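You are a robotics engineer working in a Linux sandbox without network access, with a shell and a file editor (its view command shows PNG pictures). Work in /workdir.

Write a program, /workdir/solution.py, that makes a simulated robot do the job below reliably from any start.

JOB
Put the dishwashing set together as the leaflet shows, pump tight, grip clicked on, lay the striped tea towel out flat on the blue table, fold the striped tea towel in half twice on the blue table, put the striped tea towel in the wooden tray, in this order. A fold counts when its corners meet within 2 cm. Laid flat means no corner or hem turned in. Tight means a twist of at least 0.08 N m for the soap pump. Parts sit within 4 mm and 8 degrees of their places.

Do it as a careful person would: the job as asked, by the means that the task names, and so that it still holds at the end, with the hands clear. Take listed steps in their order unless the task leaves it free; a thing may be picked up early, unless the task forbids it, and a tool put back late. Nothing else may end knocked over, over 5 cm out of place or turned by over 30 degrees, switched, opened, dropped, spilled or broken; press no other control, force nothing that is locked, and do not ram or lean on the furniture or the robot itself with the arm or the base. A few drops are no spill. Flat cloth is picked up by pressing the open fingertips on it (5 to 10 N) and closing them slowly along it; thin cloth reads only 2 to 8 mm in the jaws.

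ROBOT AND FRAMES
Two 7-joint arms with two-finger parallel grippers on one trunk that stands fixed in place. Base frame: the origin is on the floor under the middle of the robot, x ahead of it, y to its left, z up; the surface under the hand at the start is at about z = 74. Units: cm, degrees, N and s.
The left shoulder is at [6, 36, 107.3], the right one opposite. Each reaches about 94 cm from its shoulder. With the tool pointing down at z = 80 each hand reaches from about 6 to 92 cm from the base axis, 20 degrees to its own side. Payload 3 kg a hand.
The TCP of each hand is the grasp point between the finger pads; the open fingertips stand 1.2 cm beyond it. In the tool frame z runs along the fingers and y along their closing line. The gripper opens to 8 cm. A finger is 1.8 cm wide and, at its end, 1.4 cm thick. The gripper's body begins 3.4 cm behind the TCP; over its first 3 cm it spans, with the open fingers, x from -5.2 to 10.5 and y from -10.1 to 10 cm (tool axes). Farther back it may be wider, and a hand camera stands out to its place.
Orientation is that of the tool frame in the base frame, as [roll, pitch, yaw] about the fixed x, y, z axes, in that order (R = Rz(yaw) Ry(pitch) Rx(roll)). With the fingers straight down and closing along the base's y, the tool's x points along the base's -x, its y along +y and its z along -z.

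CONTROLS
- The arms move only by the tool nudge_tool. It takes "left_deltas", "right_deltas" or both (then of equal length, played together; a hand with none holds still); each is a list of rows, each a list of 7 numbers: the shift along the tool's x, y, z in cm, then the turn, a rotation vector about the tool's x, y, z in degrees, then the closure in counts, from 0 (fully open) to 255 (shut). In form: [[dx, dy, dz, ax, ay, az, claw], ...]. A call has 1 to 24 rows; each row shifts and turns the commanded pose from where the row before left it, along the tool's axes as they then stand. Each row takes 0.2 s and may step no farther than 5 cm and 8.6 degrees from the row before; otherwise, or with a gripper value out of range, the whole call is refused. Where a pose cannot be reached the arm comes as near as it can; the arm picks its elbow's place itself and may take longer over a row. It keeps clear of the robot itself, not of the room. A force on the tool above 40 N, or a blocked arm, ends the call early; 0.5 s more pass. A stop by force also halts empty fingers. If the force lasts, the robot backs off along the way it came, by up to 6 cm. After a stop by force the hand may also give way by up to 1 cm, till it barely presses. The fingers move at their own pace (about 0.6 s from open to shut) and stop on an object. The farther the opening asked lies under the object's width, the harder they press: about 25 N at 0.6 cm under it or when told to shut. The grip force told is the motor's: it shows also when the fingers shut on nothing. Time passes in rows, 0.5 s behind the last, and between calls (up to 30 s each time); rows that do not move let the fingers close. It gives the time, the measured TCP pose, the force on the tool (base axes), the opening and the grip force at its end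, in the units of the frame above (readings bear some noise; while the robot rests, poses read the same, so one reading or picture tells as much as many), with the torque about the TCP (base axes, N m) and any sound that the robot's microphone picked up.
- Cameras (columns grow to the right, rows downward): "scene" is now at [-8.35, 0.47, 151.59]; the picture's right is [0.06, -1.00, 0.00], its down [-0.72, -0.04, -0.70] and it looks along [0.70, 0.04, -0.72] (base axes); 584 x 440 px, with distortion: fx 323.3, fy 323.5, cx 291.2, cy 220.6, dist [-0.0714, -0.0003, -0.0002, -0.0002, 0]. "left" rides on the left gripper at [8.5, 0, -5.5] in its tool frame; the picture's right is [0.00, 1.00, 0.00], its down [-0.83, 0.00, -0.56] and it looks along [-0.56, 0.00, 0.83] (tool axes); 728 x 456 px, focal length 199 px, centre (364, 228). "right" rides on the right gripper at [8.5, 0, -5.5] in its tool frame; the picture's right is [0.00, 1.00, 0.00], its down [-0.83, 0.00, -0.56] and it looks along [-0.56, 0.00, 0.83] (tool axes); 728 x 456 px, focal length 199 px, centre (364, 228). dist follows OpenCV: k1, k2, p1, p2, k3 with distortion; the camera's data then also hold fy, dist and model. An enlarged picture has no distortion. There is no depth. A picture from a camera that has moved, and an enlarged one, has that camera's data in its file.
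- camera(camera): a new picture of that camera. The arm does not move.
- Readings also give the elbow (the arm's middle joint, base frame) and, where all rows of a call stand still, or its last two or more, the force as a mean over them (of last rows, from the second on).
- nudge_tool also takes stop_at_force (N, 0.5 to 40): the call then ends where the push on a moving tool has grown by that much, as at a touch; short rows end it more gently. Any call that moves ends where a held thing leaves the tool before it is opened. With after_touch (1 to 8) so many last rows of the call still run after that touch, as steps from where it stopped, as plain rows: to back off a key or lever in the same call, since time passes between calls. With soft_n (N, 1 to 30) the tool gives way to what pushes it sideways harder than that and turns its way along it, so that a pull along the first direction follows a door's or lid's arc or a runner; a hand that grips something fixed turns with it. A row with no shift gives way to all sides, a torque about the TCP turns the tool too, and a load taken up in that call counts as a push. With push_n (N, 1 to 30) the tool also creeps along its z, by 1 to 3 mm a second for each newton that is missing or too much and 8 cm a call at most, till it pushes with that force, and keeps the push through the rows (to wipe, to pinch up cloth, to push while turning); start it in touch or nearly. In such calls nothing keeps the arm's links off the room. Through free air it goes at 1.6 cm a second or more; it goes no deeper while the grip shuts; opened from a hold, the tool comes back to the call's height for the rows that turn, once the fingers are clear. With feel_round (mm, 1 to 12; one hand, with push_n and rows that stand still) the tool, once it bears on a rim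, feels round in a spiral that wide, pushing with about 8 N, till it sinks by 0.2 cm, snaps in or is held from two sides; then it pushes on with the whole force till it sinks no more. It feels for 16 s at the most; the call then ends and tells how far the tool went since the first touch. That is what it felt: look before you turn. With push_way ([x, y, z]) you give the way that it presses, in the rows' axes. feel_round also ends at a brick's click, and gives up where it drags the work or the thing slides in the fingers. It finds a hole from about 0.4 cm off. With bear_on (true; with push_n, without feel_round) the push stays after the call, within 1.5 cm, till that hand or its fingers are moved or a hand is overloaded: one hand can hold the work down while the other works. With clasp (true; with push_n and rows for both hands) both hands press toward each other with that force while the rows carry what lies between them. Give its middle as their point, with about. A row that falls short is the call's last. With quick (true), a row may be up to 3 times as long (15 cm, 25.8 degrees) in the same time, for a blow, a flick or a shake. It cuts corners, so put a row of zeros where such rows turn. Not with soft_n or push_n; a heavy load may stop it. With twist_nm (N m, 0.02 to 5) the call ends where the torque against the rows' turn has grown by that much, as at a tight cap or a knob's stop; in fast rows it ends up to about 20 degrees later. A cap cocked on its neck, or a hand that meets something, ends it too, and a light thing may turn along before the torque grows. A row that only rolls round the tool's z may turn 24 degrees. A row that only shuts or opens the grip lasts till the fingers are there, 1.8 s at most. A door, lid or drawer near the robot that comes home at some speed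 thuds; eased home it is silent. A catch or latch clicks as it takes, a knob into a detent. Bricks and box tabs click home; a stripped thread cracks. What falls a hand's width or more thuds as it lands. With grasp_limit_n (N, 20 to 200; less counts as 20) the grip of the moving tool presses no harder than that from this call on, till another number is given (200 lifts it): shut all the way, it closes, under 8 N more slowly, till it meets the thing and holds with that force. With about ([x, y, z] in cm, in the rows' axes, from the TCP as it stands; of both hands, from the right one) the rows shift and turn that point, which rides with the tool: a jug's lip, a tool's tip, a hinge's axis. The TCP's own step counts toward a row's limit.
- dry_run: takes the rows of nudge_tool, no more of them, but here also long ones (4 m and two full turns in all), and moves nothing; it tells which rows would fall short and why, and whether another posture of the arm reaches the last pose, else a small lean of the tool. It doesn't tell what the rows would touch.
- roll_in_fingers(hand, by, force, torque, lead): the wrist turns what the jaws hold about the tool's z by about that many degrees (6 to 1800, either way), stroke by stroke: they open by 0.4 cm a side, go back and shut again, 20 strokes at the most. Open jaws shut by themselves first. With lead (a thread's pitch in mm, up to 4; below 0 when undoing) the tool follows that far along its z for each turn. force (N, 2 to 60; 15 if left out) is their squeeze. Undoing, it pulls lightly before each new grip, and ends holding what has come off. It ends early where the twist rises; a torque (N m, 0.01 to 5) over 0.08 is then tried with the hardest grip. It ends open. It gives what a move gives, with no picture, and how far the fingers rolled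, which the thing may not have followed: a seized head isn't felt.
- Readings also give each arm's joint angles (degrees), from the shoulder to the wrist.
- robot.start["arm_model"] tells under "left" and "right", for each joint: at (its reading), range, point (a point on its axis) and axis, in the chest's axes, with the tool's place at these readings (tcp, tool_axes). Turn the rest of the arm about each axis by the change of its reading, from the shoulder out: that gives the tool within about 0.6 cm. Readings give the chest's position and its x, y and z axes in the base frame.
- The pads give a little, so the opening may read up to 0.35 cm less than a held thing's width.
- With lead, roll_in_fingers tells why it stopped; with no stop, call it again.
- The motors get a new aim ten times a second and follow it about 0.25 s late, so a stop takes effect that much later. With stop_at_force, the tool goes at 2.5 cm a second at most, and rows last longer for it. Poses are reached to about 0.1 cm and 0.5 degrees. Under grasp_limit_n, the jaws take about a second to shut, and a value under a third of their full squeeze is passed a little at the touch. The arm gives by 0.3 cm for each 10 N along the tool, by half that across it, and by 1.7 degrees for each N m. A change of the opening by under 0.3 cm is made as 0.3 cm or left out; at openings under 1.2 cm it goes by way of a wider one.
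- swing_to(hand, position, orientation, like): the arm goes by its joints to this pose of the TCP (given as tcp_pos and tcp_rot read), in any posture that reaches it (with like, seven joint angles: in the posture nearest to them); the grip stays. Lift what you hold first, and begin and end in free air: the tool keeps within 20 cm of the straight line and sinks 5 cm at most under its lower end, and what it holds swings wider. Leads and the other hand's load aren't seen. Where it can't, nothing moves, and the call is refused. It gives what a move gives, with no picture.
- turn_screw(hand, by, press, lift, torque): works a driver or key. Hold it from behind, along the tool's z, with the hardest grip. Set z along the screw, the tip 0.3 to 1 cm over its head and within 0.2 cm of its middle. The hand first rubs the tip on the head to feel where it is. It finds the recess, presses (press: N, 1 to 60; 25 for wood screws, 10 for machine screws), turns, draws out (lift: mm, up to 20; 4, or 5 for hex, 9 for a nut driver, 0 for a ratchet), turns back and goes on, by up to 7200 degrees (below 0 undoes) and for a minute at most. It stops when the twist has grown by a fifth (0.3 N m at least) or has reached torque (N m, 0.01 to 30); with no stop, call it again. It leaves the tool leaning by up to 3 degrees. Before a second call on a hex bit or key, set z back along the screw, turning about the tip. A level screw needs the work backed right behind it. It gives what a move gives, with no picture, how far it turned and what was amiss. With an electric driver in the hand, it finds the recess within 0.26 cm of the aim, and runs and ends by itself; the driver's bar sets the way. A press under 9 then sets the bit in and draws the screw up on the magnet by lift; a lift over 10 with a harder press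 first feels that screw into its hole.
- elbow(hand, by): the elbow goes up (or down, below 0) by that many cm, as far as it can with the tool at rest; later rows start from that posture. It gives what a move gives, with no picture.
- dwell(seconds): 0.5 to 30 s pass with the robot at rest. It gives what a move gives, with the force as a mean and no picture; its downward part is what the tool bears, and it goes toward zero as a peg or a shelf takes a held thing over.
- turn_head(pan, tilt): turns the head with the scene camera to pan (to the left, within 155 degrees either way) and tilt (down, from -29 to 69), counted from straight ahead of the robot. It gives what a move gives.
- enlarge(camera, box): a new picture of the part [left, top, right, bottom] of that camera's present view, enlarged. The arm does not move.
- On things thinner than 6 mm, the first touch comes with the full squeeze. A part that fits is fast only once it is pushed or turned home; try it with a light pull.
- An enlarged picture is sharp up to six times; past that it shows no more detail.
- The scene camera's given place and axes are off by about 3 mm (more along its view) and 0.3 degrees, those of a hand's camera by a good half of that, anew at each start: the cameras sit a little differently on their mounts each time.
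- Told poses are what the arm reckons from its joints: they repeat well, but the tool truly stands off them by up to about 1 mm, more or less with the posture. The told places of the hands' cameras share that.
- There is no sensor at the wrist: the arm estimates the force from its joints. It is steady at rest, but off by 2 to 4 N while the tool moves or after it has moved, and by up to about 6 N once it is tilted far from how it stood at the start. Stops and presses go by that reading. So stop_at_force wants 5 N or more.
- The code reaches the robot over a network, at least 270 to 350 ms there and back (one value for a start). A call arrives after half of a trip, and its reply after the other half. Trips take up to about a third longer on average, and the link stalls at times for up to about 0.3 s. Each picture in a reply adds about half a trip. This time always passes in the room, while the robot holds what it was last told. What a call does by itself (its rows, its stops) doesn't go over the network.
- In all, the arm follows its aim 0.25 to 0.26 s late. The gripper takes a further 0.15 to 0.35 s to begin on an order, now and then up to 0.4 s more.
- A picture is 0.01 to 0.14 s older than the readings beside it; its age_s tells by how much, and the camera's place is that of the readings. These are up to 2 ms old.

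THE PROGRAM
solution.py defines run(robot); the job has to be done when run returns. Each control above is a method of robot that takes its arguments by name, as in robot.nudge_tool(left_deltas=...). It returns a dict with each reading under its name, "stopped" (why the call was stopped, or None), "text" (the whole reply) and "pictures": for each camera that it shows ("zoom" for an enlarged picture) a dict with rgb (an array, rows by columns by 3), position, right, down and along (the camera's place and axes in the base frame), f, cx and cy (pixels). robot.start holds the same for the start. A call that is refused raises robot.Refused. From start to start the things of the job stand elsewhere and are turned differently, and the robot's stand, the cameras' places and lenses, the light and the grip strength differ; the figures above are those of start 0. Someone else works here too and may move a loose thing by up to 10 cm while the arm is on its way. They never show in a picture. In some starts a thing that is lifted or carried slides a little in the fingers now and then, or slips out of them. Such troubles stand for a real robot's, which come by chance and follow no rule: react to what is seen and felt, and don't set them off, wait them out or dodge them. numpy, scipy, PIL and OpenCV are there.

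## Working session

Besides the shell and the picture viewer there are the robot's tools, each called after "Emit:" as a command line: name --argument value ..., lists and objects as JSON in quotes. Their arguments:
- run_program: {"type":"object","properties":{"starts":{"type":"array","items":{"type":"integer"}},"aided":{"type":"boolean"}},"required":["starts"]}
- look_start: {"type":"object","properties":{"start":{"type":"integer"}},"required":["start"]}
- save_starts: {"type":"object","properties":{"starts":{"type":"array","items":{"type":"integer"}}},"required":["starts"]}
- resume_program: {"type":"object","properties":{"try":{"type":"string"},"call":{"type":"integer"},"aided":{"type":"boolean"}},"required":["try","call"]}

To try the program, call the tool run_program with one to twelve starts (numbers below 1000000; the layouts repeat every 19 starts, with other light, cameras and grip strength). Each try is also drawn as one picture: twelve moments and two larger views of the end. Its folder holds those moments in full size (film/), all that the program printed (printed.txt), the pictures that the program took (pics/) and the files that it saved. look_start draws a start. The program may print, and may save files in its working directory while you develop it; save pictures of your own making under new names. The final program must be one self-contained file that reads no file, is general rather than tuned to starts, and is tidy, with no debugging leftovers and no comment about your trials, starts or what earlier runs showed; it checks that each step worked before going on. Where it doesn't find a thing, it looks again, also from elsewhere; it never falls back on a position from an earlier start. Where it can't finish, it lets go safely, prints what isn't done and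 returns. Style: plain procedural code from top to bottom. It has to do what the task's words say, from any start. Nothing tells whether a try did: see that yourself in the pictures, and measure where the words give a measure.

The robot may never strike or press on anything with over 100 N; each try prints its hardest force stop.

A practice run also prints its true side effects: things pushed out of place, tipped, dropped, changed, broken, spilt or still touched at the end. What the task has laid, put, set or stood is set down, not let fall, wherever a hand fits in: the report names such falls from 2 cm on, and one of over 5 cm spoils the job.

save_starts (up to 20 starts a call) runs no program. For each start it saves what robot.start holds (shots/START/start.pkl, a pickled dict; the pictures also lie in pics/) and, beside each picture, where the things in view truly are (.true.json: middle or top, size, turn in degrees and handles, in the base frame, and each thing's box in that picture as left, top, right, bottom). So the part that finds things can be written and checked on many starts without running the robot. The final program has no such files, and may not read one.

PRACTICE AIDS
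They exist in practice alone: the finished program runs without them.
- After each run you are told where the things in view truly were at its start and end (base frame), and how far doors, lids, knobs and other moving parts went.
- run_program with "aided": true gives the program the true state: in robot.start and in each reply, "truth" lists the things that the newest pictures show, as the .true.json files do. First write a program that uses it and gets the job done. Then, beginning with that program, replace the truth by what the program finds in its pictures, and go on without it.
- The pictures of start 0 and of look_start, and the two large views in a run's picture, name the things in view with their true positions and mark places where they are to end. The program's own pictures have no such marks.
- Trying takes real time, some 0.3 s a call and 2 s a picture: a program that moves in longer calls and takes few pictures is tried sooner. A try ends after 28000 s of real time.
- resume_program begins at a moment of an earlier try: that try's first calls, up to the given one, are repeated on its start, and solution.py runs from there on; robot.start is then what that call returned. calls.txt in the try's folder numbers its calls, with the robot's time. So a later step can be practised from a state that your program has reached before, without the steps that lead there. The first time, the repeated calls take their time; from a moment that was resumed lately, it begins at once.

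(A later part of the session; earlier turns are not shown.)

```bash
cd /workdir && cat src/i_cloth.py src/j_spread.py
```

```text
# ---------------------------------------------------------------- seeing the towel

LENGTH, WIDTH = 45.0, 31.0
STRIPE_PERIOD, YELLOW_WIDTH = WIDTH / 8, 1.55
CELL = 0.2
CORNER_LIKE, SURE_CORNER = 0.5, 0.84
OUTLINE = (0.45, 0.8)

# The table from above, in cells from an origin: where the towel lies, and where it is yellow.
Chart = namedtuple("Chart", "origin cloth yellow")

# A tip of the towel's outline: how much it looks like a corner lying flat (0 to 1), the ways of its long and short
# edge, and whether the stripe along its long edge is yellow.
Tip = namedtuple("Tip", "place score long short yellow", defaults=[False])


def centimetres_from(cells):
    return CELL * ndimage.distance_transform_edt(~cells)


def chart_of(view, height=0.2):
    """Where glare burns the table out as white as the towel, only what lies between yellow stripes is taken for cloth."""
    (front, back), (right, left) = world["table"]
    pixels = project(view, floor_grid((front, back), (right, left), CELL) + [0, 0, height])
    light, red, blue = np.moveaxis(sample(view["shades"], pixels), -1, 0)
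    clipped = sample(view["rgb"], pixels) > 247
    hidden, tray = (sample(silhouette(view, things).astype(np.float32), pixels) > 0.5
                    for things in (bodies("tray") + view["blockers"], [(MODELS["tray"], world["things"]["tray"])]))
    burnt = clipped.all(-1)
    cloth = (red - blue > 0.19) & ((np.abs(red - 0.12 + 0.2 * blue) < 0.1) | clipped[..., 0]) | burnt
    cloth &= inside(view, pixels) & ~hidden
    yellow = ndimage.binary_opening(cloth & (blue < -0.72))
    off_yellow = centimetres_from(yellow)
    glare = burnt & (centimetres_from(burnt & (off_yellow > 3.3)) < 3.5) & (centimetres_from(off_yellow > 2) < 2)
    cloth &= (off_yellow < 4.5) & ~glare & (~tray | (light > -0.4) | (blue < -0.6))
    labels, count = ndimage.label(ndimage.binary_opening(ndimage.binary_closing(cloth, iterations=2), iterations=2))
    largest = labels == 1 + np.bincount(labels[yellow], minlength=count + 2)[1:].argmax()
    cloth = ndimage.binary_fill_holes(ndimage.binary_closing(cloth) & ndimage.binary_dilation(largest, iterations=4))
    return Chart(np.array([front, right]), cloth, yellow & cloth)


def read(chart, layer, points):
    cells = np.rint((points - chart.origin) / CELL).astype(int)
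    return layer[np.clip(cells[..., 0], 0, layer.shape[0] - 1), np.clip(cells[..., 1], 0, layer.shape[1] - 1)]


def cloth_points(chart):
    return chart.origin + CELL * np.argwhere(chart.cloth)


def rim_points(chart):
    contours = cv2.findContours(chart.cloth.astype(np.uint8), cv2.RETR_EXTERNAL, cv2.CHAIN_APPROX_NONE)[0]
    if not contours:
        raise Setback("the towel was not seen")
    return chart.origin + CELL * max(contours, key=cv2.contourArea)[:, 0, ::-1]


def patch(firsts, seconds):
    return np.stack(np.meshgrid(firsts, seconds), -1).reshape(-1, 2)


def as_corner(chart, place):
    """The corner that best matches the chart about this place."""
    places = place + patch(*[np.arange(-0.8, 0.9, 0.2)] * 2)
    axes = np.array([turn(z=angle)[:2, :2].T * [[1], [side]] for angle in range(0, 360, 5) for side in (1, -1)])
    along, off = np.arange(0.4, 4.2, 0.6), [-0.45, -1.0]
    inner = patch(along[::2], np.arange(0.35, 5.3, 0.45))

    def shown(layer, points):
        return read(chart, layer, places[:, None, None] + points @ axes)

    shape = (shown(chart.cloth, np.r_[patch(along, [0.35]), patch([0.35], along)]).mean(-1)
             * (1 - shown(chart.cloth, patch(along, off)).mean(-1)) * (1 - shown(chart.cloth, patch(off, along)).mean(-1)))
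    yellow = shown(chart.yellow, inner)
    patterns = [(inner[:, 1] + lead) % STRIPE_PERIOD < YELLOW_WIDTH for lead in (YELLOW_WIDTH, 0)]
    scores = np.array([shape * (yellow[..., pattern].mean(-1) - yellow[..., ~pattern].mean(-1)) for pattern in patterns])
    pattern, where, which = np.unravel_index(scores.argmax(), scores.shape)
    return Tip(places[where], scores.max(), *axes[which], pattern == 1)


def tips_of(chart):
    """The pointed places of the towel's outline, the best corners first."""
    rim = rim_points(chart)
    share = read(chart, ndimage.gaussian_filter(chart.cloth.astype(float), 1.5 / CELL), rim)
    pointed = (share == ndimage.minimum_filter1d(share, int(4 / CELL), mode="wrap")) & (share < 0.42)
    return sorted((as_corner(chart, place) for place in rim[pointed]), key=lambda tip: -tip.score)


def edge_run(chart, tip):
    """How far from the corner its long edge lies on top: so far the yellow stripe next to it goes on unbroken."""
    steps = np.arange(1.5, LENGTH, 0.5)
    slope, bend = patch(np.arange(-0.25, 0.26, 0.02), np.arange(-0.012, 0.0121, 0.001)).T[..., None]
    inset = (YELLOW_WIDTH / 2 if tip.yellow else STRIPE_PERIOD - YELLOW_WIDTH / 2) + slope * steps + bend * steps ** 2
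    on, inside_it, outside_it = (read(chart, chart.yellow, tip.place + steps[:, None] * tip.long + (inset + beside)[..., None] * tip.short)
                                 for beside in (0, 1.6, -1.6))
    stripe = on & ~inside_it & ~outside_it
    return 1.5 + 0.5 * np.cumprod(stripe[:, 1:] | stripe[:, :-1], axis=1).sum(1).max()


def leads_to(tip, other):
    """Whether the tip is a corner whose long edge heads for the other tip, as far away as the towel is long."""
    offset = other.place - tip.place
    return tip.score > CORNER_LIKE and LENGTH - 5 < np.linalg.norm(offset) < LENGTH + 2 and unit(offset) @ tip.long > 0.93


def oblong(chart):
    """The corners of the smallest rectangle round the towel, in turn, the first two on a side along the stripes."""
    corners = cv2.boxPoints(cv2.minAreaRect(rim_points(chart).astype(np.float32))).astype(float)
    points = cloth_points(chart)
    changes = [(read(chart, chart.yellow, points) != read(chart, chart.yellow, points + unit(corners[k + 1] - corners[k]))).mean()
               for k in (0, 1)]
    return np.roll(corners, -np.argmin(changes), axis=0)


def sides_of(corners):
    """The rectangle's size along and across the stripes."""
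    return np.linalg.norm(np.diff(corners[:3], axis=0), axis=1)


def spans(chart, corners):
    """The towel's size at many places between the corners: along the first side, and across it."""
    sizes = []
    for first, second, third, fourth in (corners, np.roll(corners, -1, 0)):
        margin = 2 / np.linalg.norm(fourth - first)
        shares = np.linspace(margin, 1 - margin, 12)[:, None]
        starts, ends = first + shares * (fourth - first), second + shares * (third - second)
        steps = np.arange(-4, np.linalg.norm(second - first) + 4, 0.1)[:, None, None]
        sizes.append(0.1 * read(chart, chart.cloth, starts + steps * unit(ends - starts)).sum(0))
    return sizes


def edge_line(rim, corner, onward):
    """A point on the towel's edge some way from the corner, and the edge's way there."""
    along = (rim - corner) @ onward
    points = rim[(along > 3.5) & (along < 13) & (np.linalg.norm(rim - corner - np.outer(along, onward), axis=1) < 4)]
    return (points.mean(0), np.linalg.svd(points - points.mean(0))[2][0]) if len(points) > 9 else (corner, onward)


def ideal_corners(chart):
    """Where the edges of the open towel would meet, in the order of oblong, and by how much the towel falls short there."""
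    rim, rough, corners = rim_points(chart), oblong(chart), []
    for k, corner in enumerate(rough):
        (first, way), (second, other_way) = (edge_line(rim, corner, unit(rough[k - back] - corner)) for back in (1, 3))
        corners.append(first + way * np.linalg.lstsq(np.c_[way, other_way], second - first, rcond=None)[0][0])
    return np.array(corners), cKDTree(rim).query(corners)[0]


def share_open(chart):
    return chart.cloth.sum() * CELL ** 2 / (LENGTH * WIDTH)


def lies_flat(chart):
    """Whether the towel lies open with no hem or corner turned in."""
    lengths, widths = spans(chart, oblong(chart))
    note("flat", fmt(ideal_corners(chart)[1], 1), "%.1f %.1f" % (lengths.min(), widths.min()))
    return lengths.min() > LENGTH - 1 and widths.min() > WIDTH - 0.4 and ideal_corners(chart)[1].max() < 1.15


def lies_folded(chart, width, play):
    """Whether the towel is half as long as when flat and that wide, give or take the play, as it is when its layers lie even."""
    corners = oblong(chart)
    size = np.array([LENGTH / 2, width]) + OUTLINE
    lengths, widths = spans(chart, corners)
    note("folded", fmt(sides_of(corners), 1), fmt(lengths, 1), fmt(widths, 1))
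    misfits = np.sort([lengths, widths])[:, 1:-1] - size[:, None]
    return np.abs(misfits).max() < play and (sides_of(corners) - size).max() < play + 0.8# ---------------------------------------------------------------- handling cloth

INSET = 1.2
HALF_FINGER = 0.7
CORNER_PINCH = 5.0
TOUCHING = TABLE + 1.3
OTHER = {"left": "right", "right": "left"}
INWARD = {"left": -90.0, "right": 90.0}

# A pinch: the tool's pose and the opening as the fingertips touch, and how far the hand slides along its y while
# they close. At an edge it slides so that the inner finger stands still and the outer one draws the hem in.
Pinch = namedtuple("Pinch", "pose width slide camera_out")
holding = {}


def spot(depth, width, height=0.0):
    """The place so far behind the table's front edge, to the left of the tray's rim, and over the fingertips' touch."""
    return np.array([world["table"][0][0] + depth, world["tray rim"] + width, TOUCHING + height])


def over_tray(points, margin=0.0):
    """Which of the places lie within the tray's rim."""
    tray = world["things"]["tray"]
    return (np.abs((points - tray[:2, 3]) @ tray[:2, :2]) < np.add([14, 10.5], margin)).all(1)


def out_of_range(hand, pose):
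    """By how much the pose is too near or too far for the arm."""
    return max(23 - arm_stretch(hand, pose), arm_stretch(hand, pose) - 68, 0)


def leaning(hand, pose):
    """The pose, leaning from or to the shoulder as little as the arm needs to get there, and as the table allows."""
    axis = np.cross([*unit(pose[:2, 3] - SHOULDERS[hand]), 0], [0, 0, 1])
    poses = [shift(*pose[:3, 3]) @ turn(*lean * axis) @ shift(*-pose[:3, 3]) @ pose for lean in sorted(range(-30, 72, 2), key=abs)]
    return min(poses, key=lambda pose: out_of_range(hand, pose) + 10 * max(1.5 - height_over_table(pose, HAND_BOXES), 0))


def reaching(hand, position, yaw):
    """The pose with the fingers down and that yaw, as nearly as the arm can."""
    twist = wrist_turn(hand, pointing_down(position, yaw))
    return leaning(hand, pointing_down(position, yaw + np.clip(twist, -135, 135) - twist))


def hand_points(pose):
    shares = np.indices((5, 9, 4)).reshape(3, -1).T / [4, 8, 3]
    return apply(pose, np.concatenate([low + shares * np.subtract(high, low) for low, high in HAND_BOXES]))


def plan_pinch(hand, centre, closing, camera_side, width, slide=0.0, other=None, best_tilt=0.0):
    """A pinch about the centre with the fingers closing, and the hand sliding, that way; or None.

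    The camera goes to its side if the wrist allows. The hand tilts as far as it has to for reach and for room.
    """
    points = obstacles() if other is None else np.r_[obstacles(), hand_points(other)]
    points = points[(points[:, 2] > TABLE + 0.8) & ~over_tray(points[:, :2], -1.2)]
    sides = sorted((1, -1), key=lambda side: side * (closing[1] * camera_side[0] - closing[0] * camera_side[1]))
    for side in sides:
        for tilt in sorted(range(-18, 40, 3), key=lambda tilt: abs(tilt - best_tilt)):
            pose = pointing_down([*centre, TOUCHING], heading(side * closing) - 90, tilt)
            pose[:2, 3] -= 1.2 * pose[:2, 2]
            stops = pose, raised(pose, 5), pose @ shift(y=side * slide)
            if (abs(wrist_turn(hand, pose)) < 142 and not any(out_of_range(hand, stop) for stop in stops)
                    and min(clearance(stop, HAND_BOXES, points) for stop in stops) > 1
                    and clearance(pose, finger_boxes(0, width), points) > 0.6):
                return Pinch(pose, width, side * slide, side == sides[0])
    return None


def pinch_at_edge(hand, outer, inward, camera_side, width, other=None):
    """The pinch in which the outer fingertip starts at that place and draws the cloth inward; or None."""
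    return plan_pinch(hand, outer + (width / 2 + HALF_FINGER) * inward, inward, camera_side, width, width / 2, other)


def pinch_at_tip(hand, chart, tip, other=None):
    """The pinch that takes the towel by this tip, with both fingertips on cloth; or None."""
    if tip.score > CORNER_LIKE:
        outer, inward, away = tip.place + INSET * (tip.long + tip.short), tip.short, -tip.long
    else:
        deep = chart.origin + CELL * np.argwhere(ndimage.binary_erosion(chart.cloth, iterations=int(1.8 / CELL)))
        distances = np.linalg.norm(deep - tip.place, axis=1)
        outer = deep[distances.argmin()]
        inward, away = unit(deep[distances < distances.min() + 7].mean(0) - outer), SHOULDERS[hand] - outer
    return pinch_at_edge(hand, outer, inward, away, CORNER_PINCH, other)


def move_both(goals, step=4.0, **options):
    """Moves the hands together, each to its goal. Gives why they stopped early, or None."""
    count = max(len(between(hand, tool(hand), goal, step)) for hand, goal in goals.items())
    return play({hand: between(hand, tool(hand), goal, count=count) for hand, goal in goals.items()}, **options)


def press_along(shifts, widths, force):
    """Presses on the cloth while each hand moves by its shift, in the tool's axes, and the fingers go through the widths.

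    Gives why that stopped early, or None.
    """
    rows = {hand + "_deltas": [[*map(float, np.divide(offset, len(widths))), 0, 0, 0, claw_for(width)] for width in widths]
            for hand, offset in shifts.items()}
    state["claw"].update(dict.fromkeys(shifts, claw_for(widths[-1])))
    return command("nudge_tool", **rows, push_n=force, grasp_limit_n=200)["stopped"]


def close_along(hand, goal, widths):
    """Takes the hand to the goal without pressing, while the fingers go through the widths. Gives why it stopped early, or None."""
    rows = rows_for(hand, between(hand, tool(hand), goal, count=len(widths)))
    state["claw"][hand] = claw_for(widths[-1])
    rows = [[*row[:6], claw_for(width)] for row, width in zip(rows, widths)]
    return command("nudge_tool", **{hand + "_deltas": rows}, grasp_limit_n=200)["stopped"]


def press_on(poses, width, force):
    """Brings the fingertips, that far apart, down on the cloth till they press with the force."""
    for hand, pose in poses.items():
        state["claw"][hand] = claw_for(width)
        travel(hand, raised(pose, 7))
    move_both({hand: raised(pose, 2) for hand, pose in poses.items()}, step=2.0)
    move_both({hand: raised(pose, 0.2) for hand, pose in poses.items()}, step=0.6, stop_at_force=6)
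    for _ in range(3):
        press_along(dict.fromkeys(poses, (0, 0, 0)), [width] * 4, force)
        if min(state["reading"][hand + "_contact_force"][2] for hand in poses) > force - 2.5:
            break
    note("pressed", *poses)


def take_hold(pinches, lift=3.0, first_force=8):
    """Presses the open fingertips on the cloth, closes them along it and lifts it a little.

    A pinch that has caught too little is smoothed out and made anew, with the hand rolled toward the finger that bore less.
    """
    if not all(pinches.values()):
        raise Setback("the hands cannot get at the towel")
    holding.update(pinches)
    hands, width = list(pinches), max(pinch.width for pinch in pinches.values())
    for force in (first_force, 10, 10):
        for hand, pinch in pinches.items():
            note("take", hand, fmt(pose_numbers(hand, pinch.pose), 1), pinch.slide, width)
        press_on({hand: pinch.pose for hand, pinch in pinches.items()}, width, force)
        rolls = {hand: np.clip(7 * tool(hand)[:3, 0] @ state["reading"][hand + "_ft_torque"], -2.2, 2.2) for hand in pinches}
        if press_along({hand: (0, pinch.slide, 0) for hand, pinch in pinches.items()}, np.linspace(width, 0, 9)[1:], force):
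            press_along(dict.fromkeys(pinches, (0, 0, 0)), [0] * 3, force)
        note("pinch", *pinches)
        pinches = {hand: pinch._replace(pose=pinch.pose @ turn(x=rolls[hand])) for hand, pinch in pinches.items()
                   if opening(hand) < 0.15}
        if not pinches:
            return carry_cloth({hand: raised(tool(hand), lift) for hand in hands}, step=1.2)
        press_along({hand: (0, -0.8 * pinch.slide, 0) for hand, pinch in pinches.items()}, np.linspace(0, 0.8 * width, 6)[1:], 5)
        move_both({hand: raised(tool(hand), 4) for hand in pinches})
    raise Setback("the fingers got no good hold of the towel")


def carry_cloth(goals, step=4.0, **options):
    stopped = move_both(goals, step, **options)
    if any(opening(hand) < 0.1 for hand in goals) or (stopped and not options):
        raise Setback(f"the towel slipped or was held fast: {stopped}")


def yaw_of(hand):
    return pose_numbers(hand, tool(hand))[3]


def lifted(hand, height):
    return reaching(hand, tool(hand)[:3, 3] + [0, 0, height], yaw_of(hand))


def release(*hands, wipe=(0, 0)):
    """Opens the fingers, moves them on by the wipe so that what they held falls that way, and lifts the hands."""
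    for hand in hands:
        del holding[hand]
        state["claw"][hand] = claw_for(max(opening(hand), 3.5))
    play({hand: [tool(hand)] * 3 for hand in hands})
    if np.any(wipe):
        move_both({hand: shift(*wipe) @ tool(hand) for hand in hands}, step=1.0)
    move_both({hand: raised(tool(hand), 4) for hand in hands}, step=2.0)
    move_both({hand: lifted(hand, 8) for hand in hands})


def stand_back(hand):
    """Parks the hand, and untwists its arm."""
    pose = PARKED[hand]
    if np.linalg.norm(tool(hand)[:3, 3] - pose[:3, 3]) > 2:
        move(hand, lifted(hand, max(100 - tool(hand)[2, 3], 0)), pose)
    if abs(state["reading"][hand + "_joint angles"][2]) > 15:
        command("swing_to", hand=hand, position=pose[:3, 3].tolist(), like=UNTWISTED,
                orientation=Rotation.from_matrix(pose[:3, :3]).as_euler("xyz", degrees=True).tolist())


def let_go():
    """Lets go of the towel. A hand that has it in the air, or over the tray, first lays it on the free table."""
    for hand in sorted(holding, key=opening):
        _, y, z = tool(hand)[:3, 3]
        if len(holding) == 1 and 0.1 < opening(hand) < 2 and (z > TOUCHING + 9 or y < world["tray rim"]):
            stand_back(OTHER[hand])
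            stops = [lifted(hand, max(TOUCHING + 40 - z, 0))] + [reaching(hand, spot(*place), yaw_of(hand))
                                                                 for place in ((12, 24, 40), (26, 24, 5))]
            move(hand, *stops, step=3.0)
        release(hand)


def see_towel(hand="left", width=24, height=0.2):
    """Looks down on the towel with that hand, at that width. If it is not there, the free hands look elsewhere."""
    places = [(hand, 18, width), ("right", 20, -11), ("left", 18, 24), ("left", 18, 55), ("right", 38, 10)]
    for hand, depth, width in dict.fromkeys(place for place in places if place[0] not in holding):
        if OTHER[hand] not in holding:
            stand_back(OTHER[hand])
        x, y, _ = spot(depth, width)
        travel(hand, overhead(hand, x, y, 34))
        view = look(hand, [x, y, TABLE], 25)
        view["blockers"] += [(dict(solids=[box(*zip(*corners)) for corners in HAND_BOXES + finger_boxes(0, 1)]), tool(OTHER[hand]))]
        chart = chart_of(view, height)
        if share_open(chart) > 0.06:
            note("chart", view, chart, tips_of(chart))
            return chart
    raise Setback("the towel was not seen")


# ---------------------------------------------------------------- laying the towel out

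LEFT = LENGTH + 2.5
HANGING, DIAGONAL_SPAN = 25.5, 47.3

# The tips that the fingers have failed to pinch since their last hold.
missed = []


def take_best(hand, chart, merit):
    """Pinches the best of the towel's tips that the hand can get at, and gives it. Tips of no merit are left alone."""
    def rank(tip):
        return merit(tip) / (1 + sum(np.linalg.norm(tip.place - place) < 3 for place in missed))

    other = tool(OTHER[hand]) if OTHER[hand] in holding else None
    for tip in sorted(filter(rank, tips_of(chart)), key=rank, reverse=True):
        pinch = pinch_at_tip(hand, chart, tip, other)
        if pinch:
            note("tip", fmt(tip.place, 1), "%.2f" % tip.score)
            if other is None:
                stand_back(OTHER[hand])
            missed.append(tip.place)
            take_hold({hand: pinch})
            missed.clear()
            return tip
    raise Setback(f"the {hand} hand cannot get at the towel")


def take_far_tip(hand, chart, wanted=None):
    """Takes the towel by a tip far from the other hand: the one at the wanted place, or else one that looks like a corner."""
    def merit(tip):
        distance = np.linalg.norm(tip.place - tool(OTHER[hand])[:2, 3])
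        chosen = wanted is not None and np.linalg.norm(tip.place - wanted) < 6
        return (distance > 15) * (distance + 22 * tip.score ** 2 + 50 * chosen)

    take_best(hand, chart, merit)


def string_out():
    """Lets the towel hang from the right hand, then draws it along the table, so that its lowest corner trails. Gives its chart."""
    carry_cloth({"right": lifted("right", 28)})
    for width, height in ((41, 54), (41, 50), (19, 30), (-8, 8)):
        carry_cloth({"right": reaching("right", spot(16, width, height), 60)}, step=3.0)
    return see_towel()


def side_by_side(depth, height, span):
    """The poses in which the hands hold the towel up along the table, the left one over its left edge."""
    poses = {}
    for hand, width in (("left", LEFT - INSET), ("right", LEFT - INSET - span)):
        yaw = INWARD[hand] if holding[hand].camera_out else -INWARD[hand]
        poses[hand] = reaching(hand, spot(depth, width, height), yaw)
    return poses


def stretch():
    """Lifts the towel by both pinches and draws it taut. Gives the span between the hands."""
    narrowest = 28 - 6 * sum(pinch.camera_out for pinch in holding.values())
    span = np.clip(np.linalg.norm(tool("left")[:2, 3] - tool("right")[:2, 3]) - 4, narrowest, 38)
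    carry_cloth({hand: lifted(hand, 8) for hand in holding})
    carry_cloth(side_by_side(16, 38, span))
    carry_cloth(side_by_side(16, 38, np.hypot(LENGTH, WIDTH)), stop_at_force=6)
    span = np.linalg.norm(tool("left")[:3, 3] - tool("right")[:3, 3]) - 0.7
    note("span", span)
    return span


def free_depth():
    """How far behind the table's front edge the leaflet stands."""
    points = apply(world["things"]["leaflet"], MODELS["leaflet"]["points"])
    return points[points[:, 1] < spot(0, LEFT + 2)[1], 0].min(initial=world["table"][0][1]) - spot(0, 0)[0]


def lay_down(span):
    """Lays the hanging towel down by drawing it toward the robot. Its hem first skims the table, so that it is swept behind.

    Gives its yellow cells (depth, and distance from the left hand) and the stripes' slant between the hands, from -1 to 1.
    That is above 0 if they come nearer toward the right.
    """
    start = min(free_depth() - 2, 36)
    for depth, height, step in ((16, 38, 4.0), (start, HANGING + 4, 4.0), (start, HANGING + 1, 2.5), (24, HANGING - 2, 2.0),
                                (5, 5, 2.5), (4, 3.3, 1.5)):
        carry_cloth(side_by_side(depth, height, span), step)
    chart = chart_of(look("scene", spot(17, LEFT - span / 2), 28))
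    note("laid", chart)
    cells = (chart.origin + CELL * np.argwhere(chart.yellow) - spot(0, LEFT - INSET)[:2]) * [1, -1]
    middle = (cells[:, 0] > 4) & (np.abs(cells[:, 1] - span / 2) < 7)
    dx, dy = (rise[chart.yellow][middle] for rise in np.gradient(ndimage.gaussian_filter(chart.yellow.astype(float), 2)))
    return cells, -2 * dx @ dy / (dx @ dx + dy @ dy + 1e-9)


def deepest(cells, first, last):
    """The cell farthest from the robot, of those between two distances from the left hand."""
    cells = np.r_[[[0, first]], cells[(cells[:, 1] > first) & (cells[:, 1] < last)]]
    return cells[cells[:, 0].argmax()]


def slide_towel(depth, draw):
    """Presses the fingertips on the open towel at that depth, and draws it so far away from the robot."""
    farthest = {hand: plan_pinch(hand, spot(depth + max(draw, 0), LEFT - width)[:2], np.array([0, 1]), np.array([-1, 0]), 6)
                for hand, width in (("left", 7), ("right", LENGTH - 7))}
    if not all(farthest.values()):
        raise Setback("the hands have no room to slide the towel")
    press_on({hand: shift(x=-max(draw, 0)) @ pinch.pose for hand, pinch in farthest.items()}, 6, 6)
    press_along({hand: draw * pinch.pose[0, :3] for hand, pinch in farthest.items()}, [6] * int(abs(draw) / 0.8 + 1), 6)
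    move_both({hand: raised(tool(hand), 8) for hand in farthest}, step=2.0)


def spread(span):
    """Lets go of the towel, which lies open behind the hands.

    The held hem would end up tucked under. So it is let go past the table's front edge, where it falls open,
    and the towel is then drawn back under the fingertips.
    """
    carry_cloth(side_by_side(-0.5, 3.3, span), step=1.5)
    release("left", "right")
    slide_towel(18, max(min(48 - spot(0, 0)[0], free_depth() - 26), 11.5))


def long_edges(chart, nearly_flat):
    """Pairs of tips by which a long edge can be taken. Those of a nearly flat towel lie beside any corner turned in."""
    if not nearly_flat:
        return [pair for pair in combinations(tips_of(chart), 2)
                if leads_to(*pair) and leads_to(*pair[::-1]) and max(edge_run(chart, tip) for tip in pair) > 28]
    corners, missing = ideal_corners(chart)
    ways = [unit(corners[[k ^ 1, 3 - k]] - corners[k]) for k in range(4)]
    tips = [Tip(corner + 2.2 * gap * (gap > 1.1) * long, 1.0, long, short) for corner, gap, (long, short) in zip(corners, missing, ways)]
    return [tips[k:k + 2] for k in (0, 2) if missing[k:k + 2].sum() < 3.3]


def take_long_edge(chart, nearly_flat):
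    """Takes the towel by both ends of a long edge that lies on top, the far one first. Gives whether it could."""
    edges = [pair for pair in long_edges(chart, nearly_flat) if abs(pair[0].long[1]) > 0.8]
    excess = cloth_points(chart)[:, 0].max() - spot(free_depth() - 5.8, 0)[0]
    draw = -min(excess, 5) if nearly_flat and edges and excess > 0 else 0
    if draw:
        slide_towel(14, draw)
    for pair in sorted(edges, key=lambda pair: -pair[0].place[0] - pair[1].place[0]):
        pinches = {hand: pinch_at_tip(hand, chart, tip._replace(place=tip.place + [draw, 0]))
                   for hand, tip in zip(("right", "left"), sorted(pair, key=lambda tip: tip.place[1]))}
        if all(pinches.values()):
            take_hold(pinches)
            return True
    return False


def take_diagonal(chart, folded):
    """Takes the towel by a tip with the right hand, and with the left by the tip that then hangs lowest. Gives whether it did.

    A folded towel is taken by its open corner. If the first tip was no corner and one comes to light, it lets go instead.
    """
    first = take_best("right", chart, lambda tip: 400 + (tip.place @ [-1, 1] if folded else 200 * tip.score + tip.place[1] / 2))
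    chart = string_out()
    if first.score < SURE_CORNER and any(tip.score > SURE_CORNER and tip.place[1] > spot(0, 12)[1] for tip in tips_of(chart)):
        carry_cloth({"right": reaching("right", spot(16, 5, 4), 60)})
        release("right")
        return False
    take_far_tip("left", chart)
    return True


def open_out(chart, nearly_flat, folded):
    """Gets hold of a long edge and lays the towel out by that. Failing that, leaves it with other corners in view.

    Laid down by two opposite corners, the towel forms two triangles, whose stripes run along their long edges.
    One hand then goes over to the upper triangle's corner; by the lower one, the towel would hang twisted.
    """
    if not (not folded and take_long_edge(chart, nearly_flat) or take_diagonal(chart, folded)):
        return
    for _ in range(4):
        span = stretch()
        cells, slant = lay_down(span)
        reach = min(deepest(cells, *part)[0] for part in ((6, 16), (16, span - 16), (span - 16, span - 6)))
        note("covers", "%.0f/%.2f" % (reach, slant))
        if span < DIAGONAL_SPAN and reach > 23.2 and abs(slant) < 0.21:
            return spread(span)
        if span < DIAGONAL_SPAN:
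            break
        hand, corner = ("left", deepest(cells, 4, span / 2 - 3)) if slant > 0 else ("right", deepest(cells, span / 2 + 3, span - 4))
        if corner[0] > 11 and abs(slant) > 0.15:
            release(hand)
            take_far_tip(hand, see_towel(hand, 24 if hand == "left" else 16), spot(corner[0], LEFT - INSET - corner[1])[:2])
        else:
            release("left")
            stand_back("left")
            take_far_tip("left", string_out())
    release("left", "right")
```

```bash
cd /workdir && cat src/k_fold.py src/l_run.py
```

```text
# ---------------------------------------------------------------- folding the towel and putting it away

TIME_LIMIT, LAST_ATTEMPT, SETBACKS = 9000, 1200, 20
CREASE_PINCH, RIDGE_PINCH, RIDGE_WIDTH, HOVER, TENT = 7.0, 5.4, 2.9, 0.7, 6.2
BOTH_LAYERS, TAUT = 0.28, 1.2
FIRST_LEAD, SECOND_LEAD = 0.55, 0.25

# The way of the folded towel's closed corner into the tray: depth, width and height as for spot, and where the corner
# points. The arc swings the trailing towel round by a quarter turn, as the tray needs it.
WAY_INTO_TRAY = [(34, 12, 2.5, -55), (31, 3, 3.5, -80), (26, -13, 4, -103), (20, -17.5, 3.5, -120), (11.3, -18, 2, -143)]


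def short_ends(corners):
    """The middles of the towel's two ends: the left one, then the right one."""
    return np.array(sorted([(corners[1] + corners[2]) / 2, (corners[3] + corners[0]) / 2], key=lambda end: -end[1]))


def on_middle_line(chart, place, across):
    """The point near the place that lies on the towel's long middle line, which is the border of a yellow stripe."""
    points = cloth_points(chart)
    offsets, yellow = (points - place) @ across, read(chart, chart.yellow, points)
    near = yellow & (np.abs(offsets) < 1.5 * STRIPE_PERIOD) & (np.linalg.norm(points - place, axis=1) < 2.2 * STRIPE_PERIOD)
    stripe = np.angle(np.exp(2j * np.pi * offsets[near] / STRIPE_PERIOD).sum()) * STRIPE_PERIOD / (2 * np.pi)
    border = stripe - np.sign(offsets.mean() - offsets[yellow].mean()) * YELLOW_WIDTH / 2
    note("middle", fmt(place), "%.2f" % wrap(border, STRIPE_PERIOD))
    return place + np.clip(wrap(border, STRIPE_PERIOD), -1, 1) * across


def drape(pinches, start, end):
    """The hands' poses that fold the flat towel at the pinches.

    They lift it till its halves hang back to back, and lay it down by drawing it to the right, between those widths.
    Its hems first skim the table for a stretch, so that even a curled corner is swept behind it.
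    """
    middle = np.mean([pinch.pose[:2, 3] for pinch in pinches.values()], axis=0)
    hanging = (LENGTH - pinches["right"].width) / 2
    depth = np.clip(58 - spot(0, 0)[0], WIDTH / 2 + 3, WIDTH / 2 + 8)
    turned = turn(z=wrap(90 - heading(pinches["right"].pose[:2, 1]), 180))
    stops = [(start, hanging + 3), (start - 1, hanging + 1.2), (end + hanging - 1.5, hanging - 1.6), (end + 2.5, 2.5), (end, 1)]
    moves = [shift(z=hanging + 3)] + [shift(*spot(depth, width)[:2], height) @ turned @ shift(*-middle) for width, height in stops]
    return [{hand: leaning(hand, move @ pinch.pose) for hand, pinch in pinches.items()} for move in moves]


def awkwardness(stops):
    """How far the hands have to lean at the stops, and how far they are out of the arms' range."""
    return sum(max(1 + goals[hand][2, 2] + out_of_range(hand, goals[hand]) for goals in stops) for hand in OTHER)


def fold_across(corners, least_tilt):
    """Lays the flat towel's ends on each other, with the crease to the right. The nearer hand may tilt out of the way."""
    near, far = sorted(corners.reshape(2, 2, 2).mean(1) + [0, FIRST_LEAD], key=lambda edge: edge[0])
    line = unit(far - near)
    across = np.array([-line[1], line[0]])
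    for hand in OTHER:
        stand_back(hand)
    plans = []
    for far_hand, near_hand in OTHER.items():
        for tilt in range(least_tilt, 37, 12):
            pinches = {far_hand: plan_pinch(far_hand, far - 1.4 * line, across, line, 6),
                       near_hand: plan_pinch(near_hand, near + 1.5 * line, across, line, 6, best_tilt=tilt)}
            for start, end in ((48, 11), (43, 11), (39, 11), (48, 16), (48, 21)) if all(pinches.values()) else ():
                stops = drape(pinches, start, end)
                trial = [stops[0], {hand: pinch.pose for hand, pinch in pinches.items()}, *stops]
                closer = [{**goals, near_hand: shift(*2.5 * line) @ goals[near_hand]} for goals in trial]
                plans.append((awkwardness(stops) + (end - start) / 40 + tilt / 200, closer, pinches, stops))
    if not plans:
        raise Setback("the hands cannot get at the towel")
    best = np.inf,
    for cost, closer, pinches, stops in sorted(plans, key=lambda plan: plan[0]):
        if cost < best[0]:
            best = min(best, (cost + trial_shortfall(closer) / 4, pinches, stops), key=lambda plan: plan[0])
    _, pinches, stops = best
    note("fold plan", "%.2f" % best[0], list(pinches), fmt(stops[1]["left"][:2, 3] - spot(0, 0)[:2], 0), fmt(stops[-1]["left"][:2, 3] - spot(0, 0)[:2], 0))
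    take_hold(pinches, first_force=10)
    for goals in stops:
        carry_cloth(goals, step=2.0)
    release(*pinches, wipe=(0, -4.5))
    for hand in pinches:
        stand_back(hand)


def take_ridge(pinch):
    """Gathers a ridge under the left fingertips, and shuts them on it just off the table. Gives whether they have both layers.

    Pressing all the way, they would draw in more of the upper layer than of the lower one.
    """
    if not pinch:
        raise Setback("the left hand cannot get at the towel")
    holding["left"] = pinch
    press_on({"left": pinch.pose}, RIDGE_PINCH, 5)
    note("ridge", 0)
    press_along({"left": (0, 0, 0)}, np.linspace(RIDGE_PINCH, RIDGE_WIDTH, 4)[1:], 5)
    move("left", raised(pinch.pose, tool("left")[2, 3] - pinch.pose[2, 3] + HOVER))
    note("ridge", 1)
    caught = set_fingers("left", 0, grasp_limit_n=200) > BOTH_LAYERS
    note("ridge", 2)
    if not caught:
        press_along({"left": (0, 0, 0)}, [1, 1, *np.linspace(1, RIDGE_PINCH + 0.4, 5)], 5)
        move("left", raised(tool("left"), 5))
    return caught


def lay_over_edge():
    """Lifts the towel by its ridge, draws that taut so that pleats fall open, and lays it down doubled.

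    The hems are hung past the table's front edge and drawn back over it, so that none gets tucked in.
    """
    line = tool("right")[:3, 3] - tool("left")[:3, 3]
    start = (tool("right")[:3, 3] - spot(0, 0))[:2]
    stops = [(depth, 26, height, 0) for depth, height in ((-3.5, 17), (-3.5, 9), (8, 3), (21, 2.5), (24.2, 1))]
    for depth, width, height, pull in [(*start, 16, 0), (*start, 16, TAUT), *stops]:
        goals = {}
        for hand, beside in (("left", np.linalg.norm(line) + pull), ("right", 0)):
            pose = turn(z=-90 - heading(line)) @ holding[hand].pose
            pose[:3, 3] = spot(depth, width + beside, height)
            goals[hand] = leaning(hand, pose)
        carry_cloth(goals, step=0.3 if pull else 2.0)
        note("layers", depth, height, opening("left"), opening("right"))
    release("left", "right", wipe=(4.5, 0))


def fold_along(chart):
    """Lays the once folded towel's long edges on each other.

    The right hand first raises the closed end, which ridges up both layers together as far as the open end.
    """
    left, right = short_ends(oblong(chart))
    line = unit(right - left)
    across = np.array([-line[1], line[0]])
    left, right = (on_middle_line(chart, place, across) - [SECOND_LEAD, 0] for place in (left + 3.2 * line, right - 2.2 * line))
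    for hand in OTHER:
        stand_back(hand)
    take_hold({"right": plan_pinch("right", right, across, line, CREASE_PINCH)}, lift=TENT)
    for height in TENT + np.array([0, 1.5, 3]):
        if take_ridge(plan_pinch("left", left + (height - 5) / 2.5 * line, across, -line, RIDGE_PINCH)):
            return lay_over_edge()
        carry_cloth({"right": raised(tool("right"), 1.5)}, step=1.2)
    raise Setback("the fingers did not get both layers of the towel")


def see_tray():
    """Notes where the tray is now. The towel may hide much of it."""
    stand_back("left")
    for offset in ((0, 0), (-6, 8), (6, -8)):
        x, y = middle_of("tray")[:2] + offset
        if find([look_down("right", x, y, 34)], "tray", around((x, y), 14), least=CONFIRMED):
            world["tray rim"] = middle_of("tray")[1] + 11
            return
    raise Setback("the tray was not found")


def take_all_layers(corner, inward):
    """Squeezes the corner between fingertips that graze the table on either side of it."""
    pinch = plan_pinch("right", corner + 2.1 * inward, np.array([-inward[1], inward[0]]), -inward, 8)
    if not pinch:
        raise Setback("the right hand cannot get at the towel")
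    holding["right"], state["claw"]["right"] = pinch, 0
    travel("right", raised(pinch.pose, 5))
    move("right", raised(pinch.pose, 1), step=2.0)
    move("right", raised(pinch.pose, -0.6), step=0.15, stop_at_force=6)
    move("right", raised(tool("right"), 0.02))
    stopped = close_along("right", shift(*1.4 * inward) @ tool("right"), np.linspace(8, 0, 15)[1:])
    set_fingers("right", 0, grasp_limit_n=200)
    note("pinch", "right")
    if stopped or opening("right") < 0.15:
        raise Setback("the fingers got no good hold of the towel")


def put_in_tray(chart):
    """Takes the folded towel by its closed corner and draws it over the rim into the tray."""
    corners = oblong(chart)
    closed = np.argmax(corners[:, 0] - corners[:, 1])
    corner, opposite = corners[closed], corners[closed - 2]
    stand_back("left")
    take_all_layers(corner, unit(unit(corners[closed - 1] - corner) + unit(corners[closed - 3] - corner)))
    grasp = turn(z=-heading(corner - opposite)) @ shift(*-tool("right")[:3, 3]) @ tool("right")
    carry_cloth({"right": raised(tool("right"), 2.5)}, step=1.5)
    tray = world["things"]["tray"]
    moved = shift(*tray[:2, 3]) @ turn(z=wrap(heading(tray[:2, 0]), 180)) @ shift(*-spot(20, -11)[:2])
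    for depth, width, height, pointing in WAY_INTO_TRAY:
        carry_cloth({"right": leaning("right", moved @ shift(*spot(depth, width, height)) @ turn(z=pointing) @ grasp)}, step=1.5)
    move("right", raised(tool("right"), -0.8))
    set_fingers("right", 4.5)
    release("right")


def do_towel(done, deadline):
    """Looks at the towel again and again, and each time takes the next step from how it lies. Notes the steps done."""
    world["towel"] = np.zeros((0, 3))
    tried, seen_open, setbacks, unsure = 0, 0, 0, True
    while time.monotonic() < deadline + 300 * tried and setbacks < SETBACKS:
        try:
            if unsure or tried >= 2:
                see_tray()
            chart = see_towel("right", -11, 1.4) if tried == 3 else see_towel(height=0.2 + 0.4 * tried)
            seen_open = seen_open + 1 if share_open(chart) > 0.85 else 0
            play = 3.0 if tried == 3 else 1.8 if time.monotonic() > deadline - LAST_ATTEMPT else 1.0
            if tried >= 2 and lies_folded(chart, WIDTH / 2, play):
                done.add("fold")
                if over_tray(rim_points(chart), 1.5).all():
                    done.add("tray")
                    return
                tried = 3
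                put_in_tray(chart)
            elif tried >= 1 and lies_folded(chart, WIDTH, play):
                tried = 2
                fold_along(chart)
            elif lies_flat(chart):
                done.add("flat")
                tried = 1
                fold_across(ideal_corners(chart)[0], 12 * (1 + setbacks % 3) * unsure)
            else:
                done -= {"flat", "fold"}
                folded, tried = tried >= 2 and share_open(chart) < 0.33, 0
                open_out(chart, seen_open % 4 > 0, folded)
            unsure = False
        except Setback as setback:
            note("SETBACK", setback)
            setbacks, unsure = setbacks + 1, True
            let_go()


# ---------------------------------------------------------------- the job

STEPS = {"set": "put the dishwashing set together", "flat": "lay the towel out flat", "fold": "fold the towel twice",
         "tray": "put the towel in the tray"}


def run(robot):
    state.update(robot=robot, reading=robot.start)
    done, deadline = set(), time.monotonic() + TIME_LIMIT
    try:
        survey()
        assemble()
        done.add("set")
        do_towel(done, deadline)
    except Setback as setback:
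        print("Stopped:", setback)
    try:
        let_go()
        if state["hold"] and "set" not in done:
            free_hand()
        for hand in PARKED:
            stand_back(hand)
    except Setback as setback:
        print("The hands could not be parked:", setback)
    for step, words in STEPS.items():
        if step not in done:
            print("Not done:", words)
```

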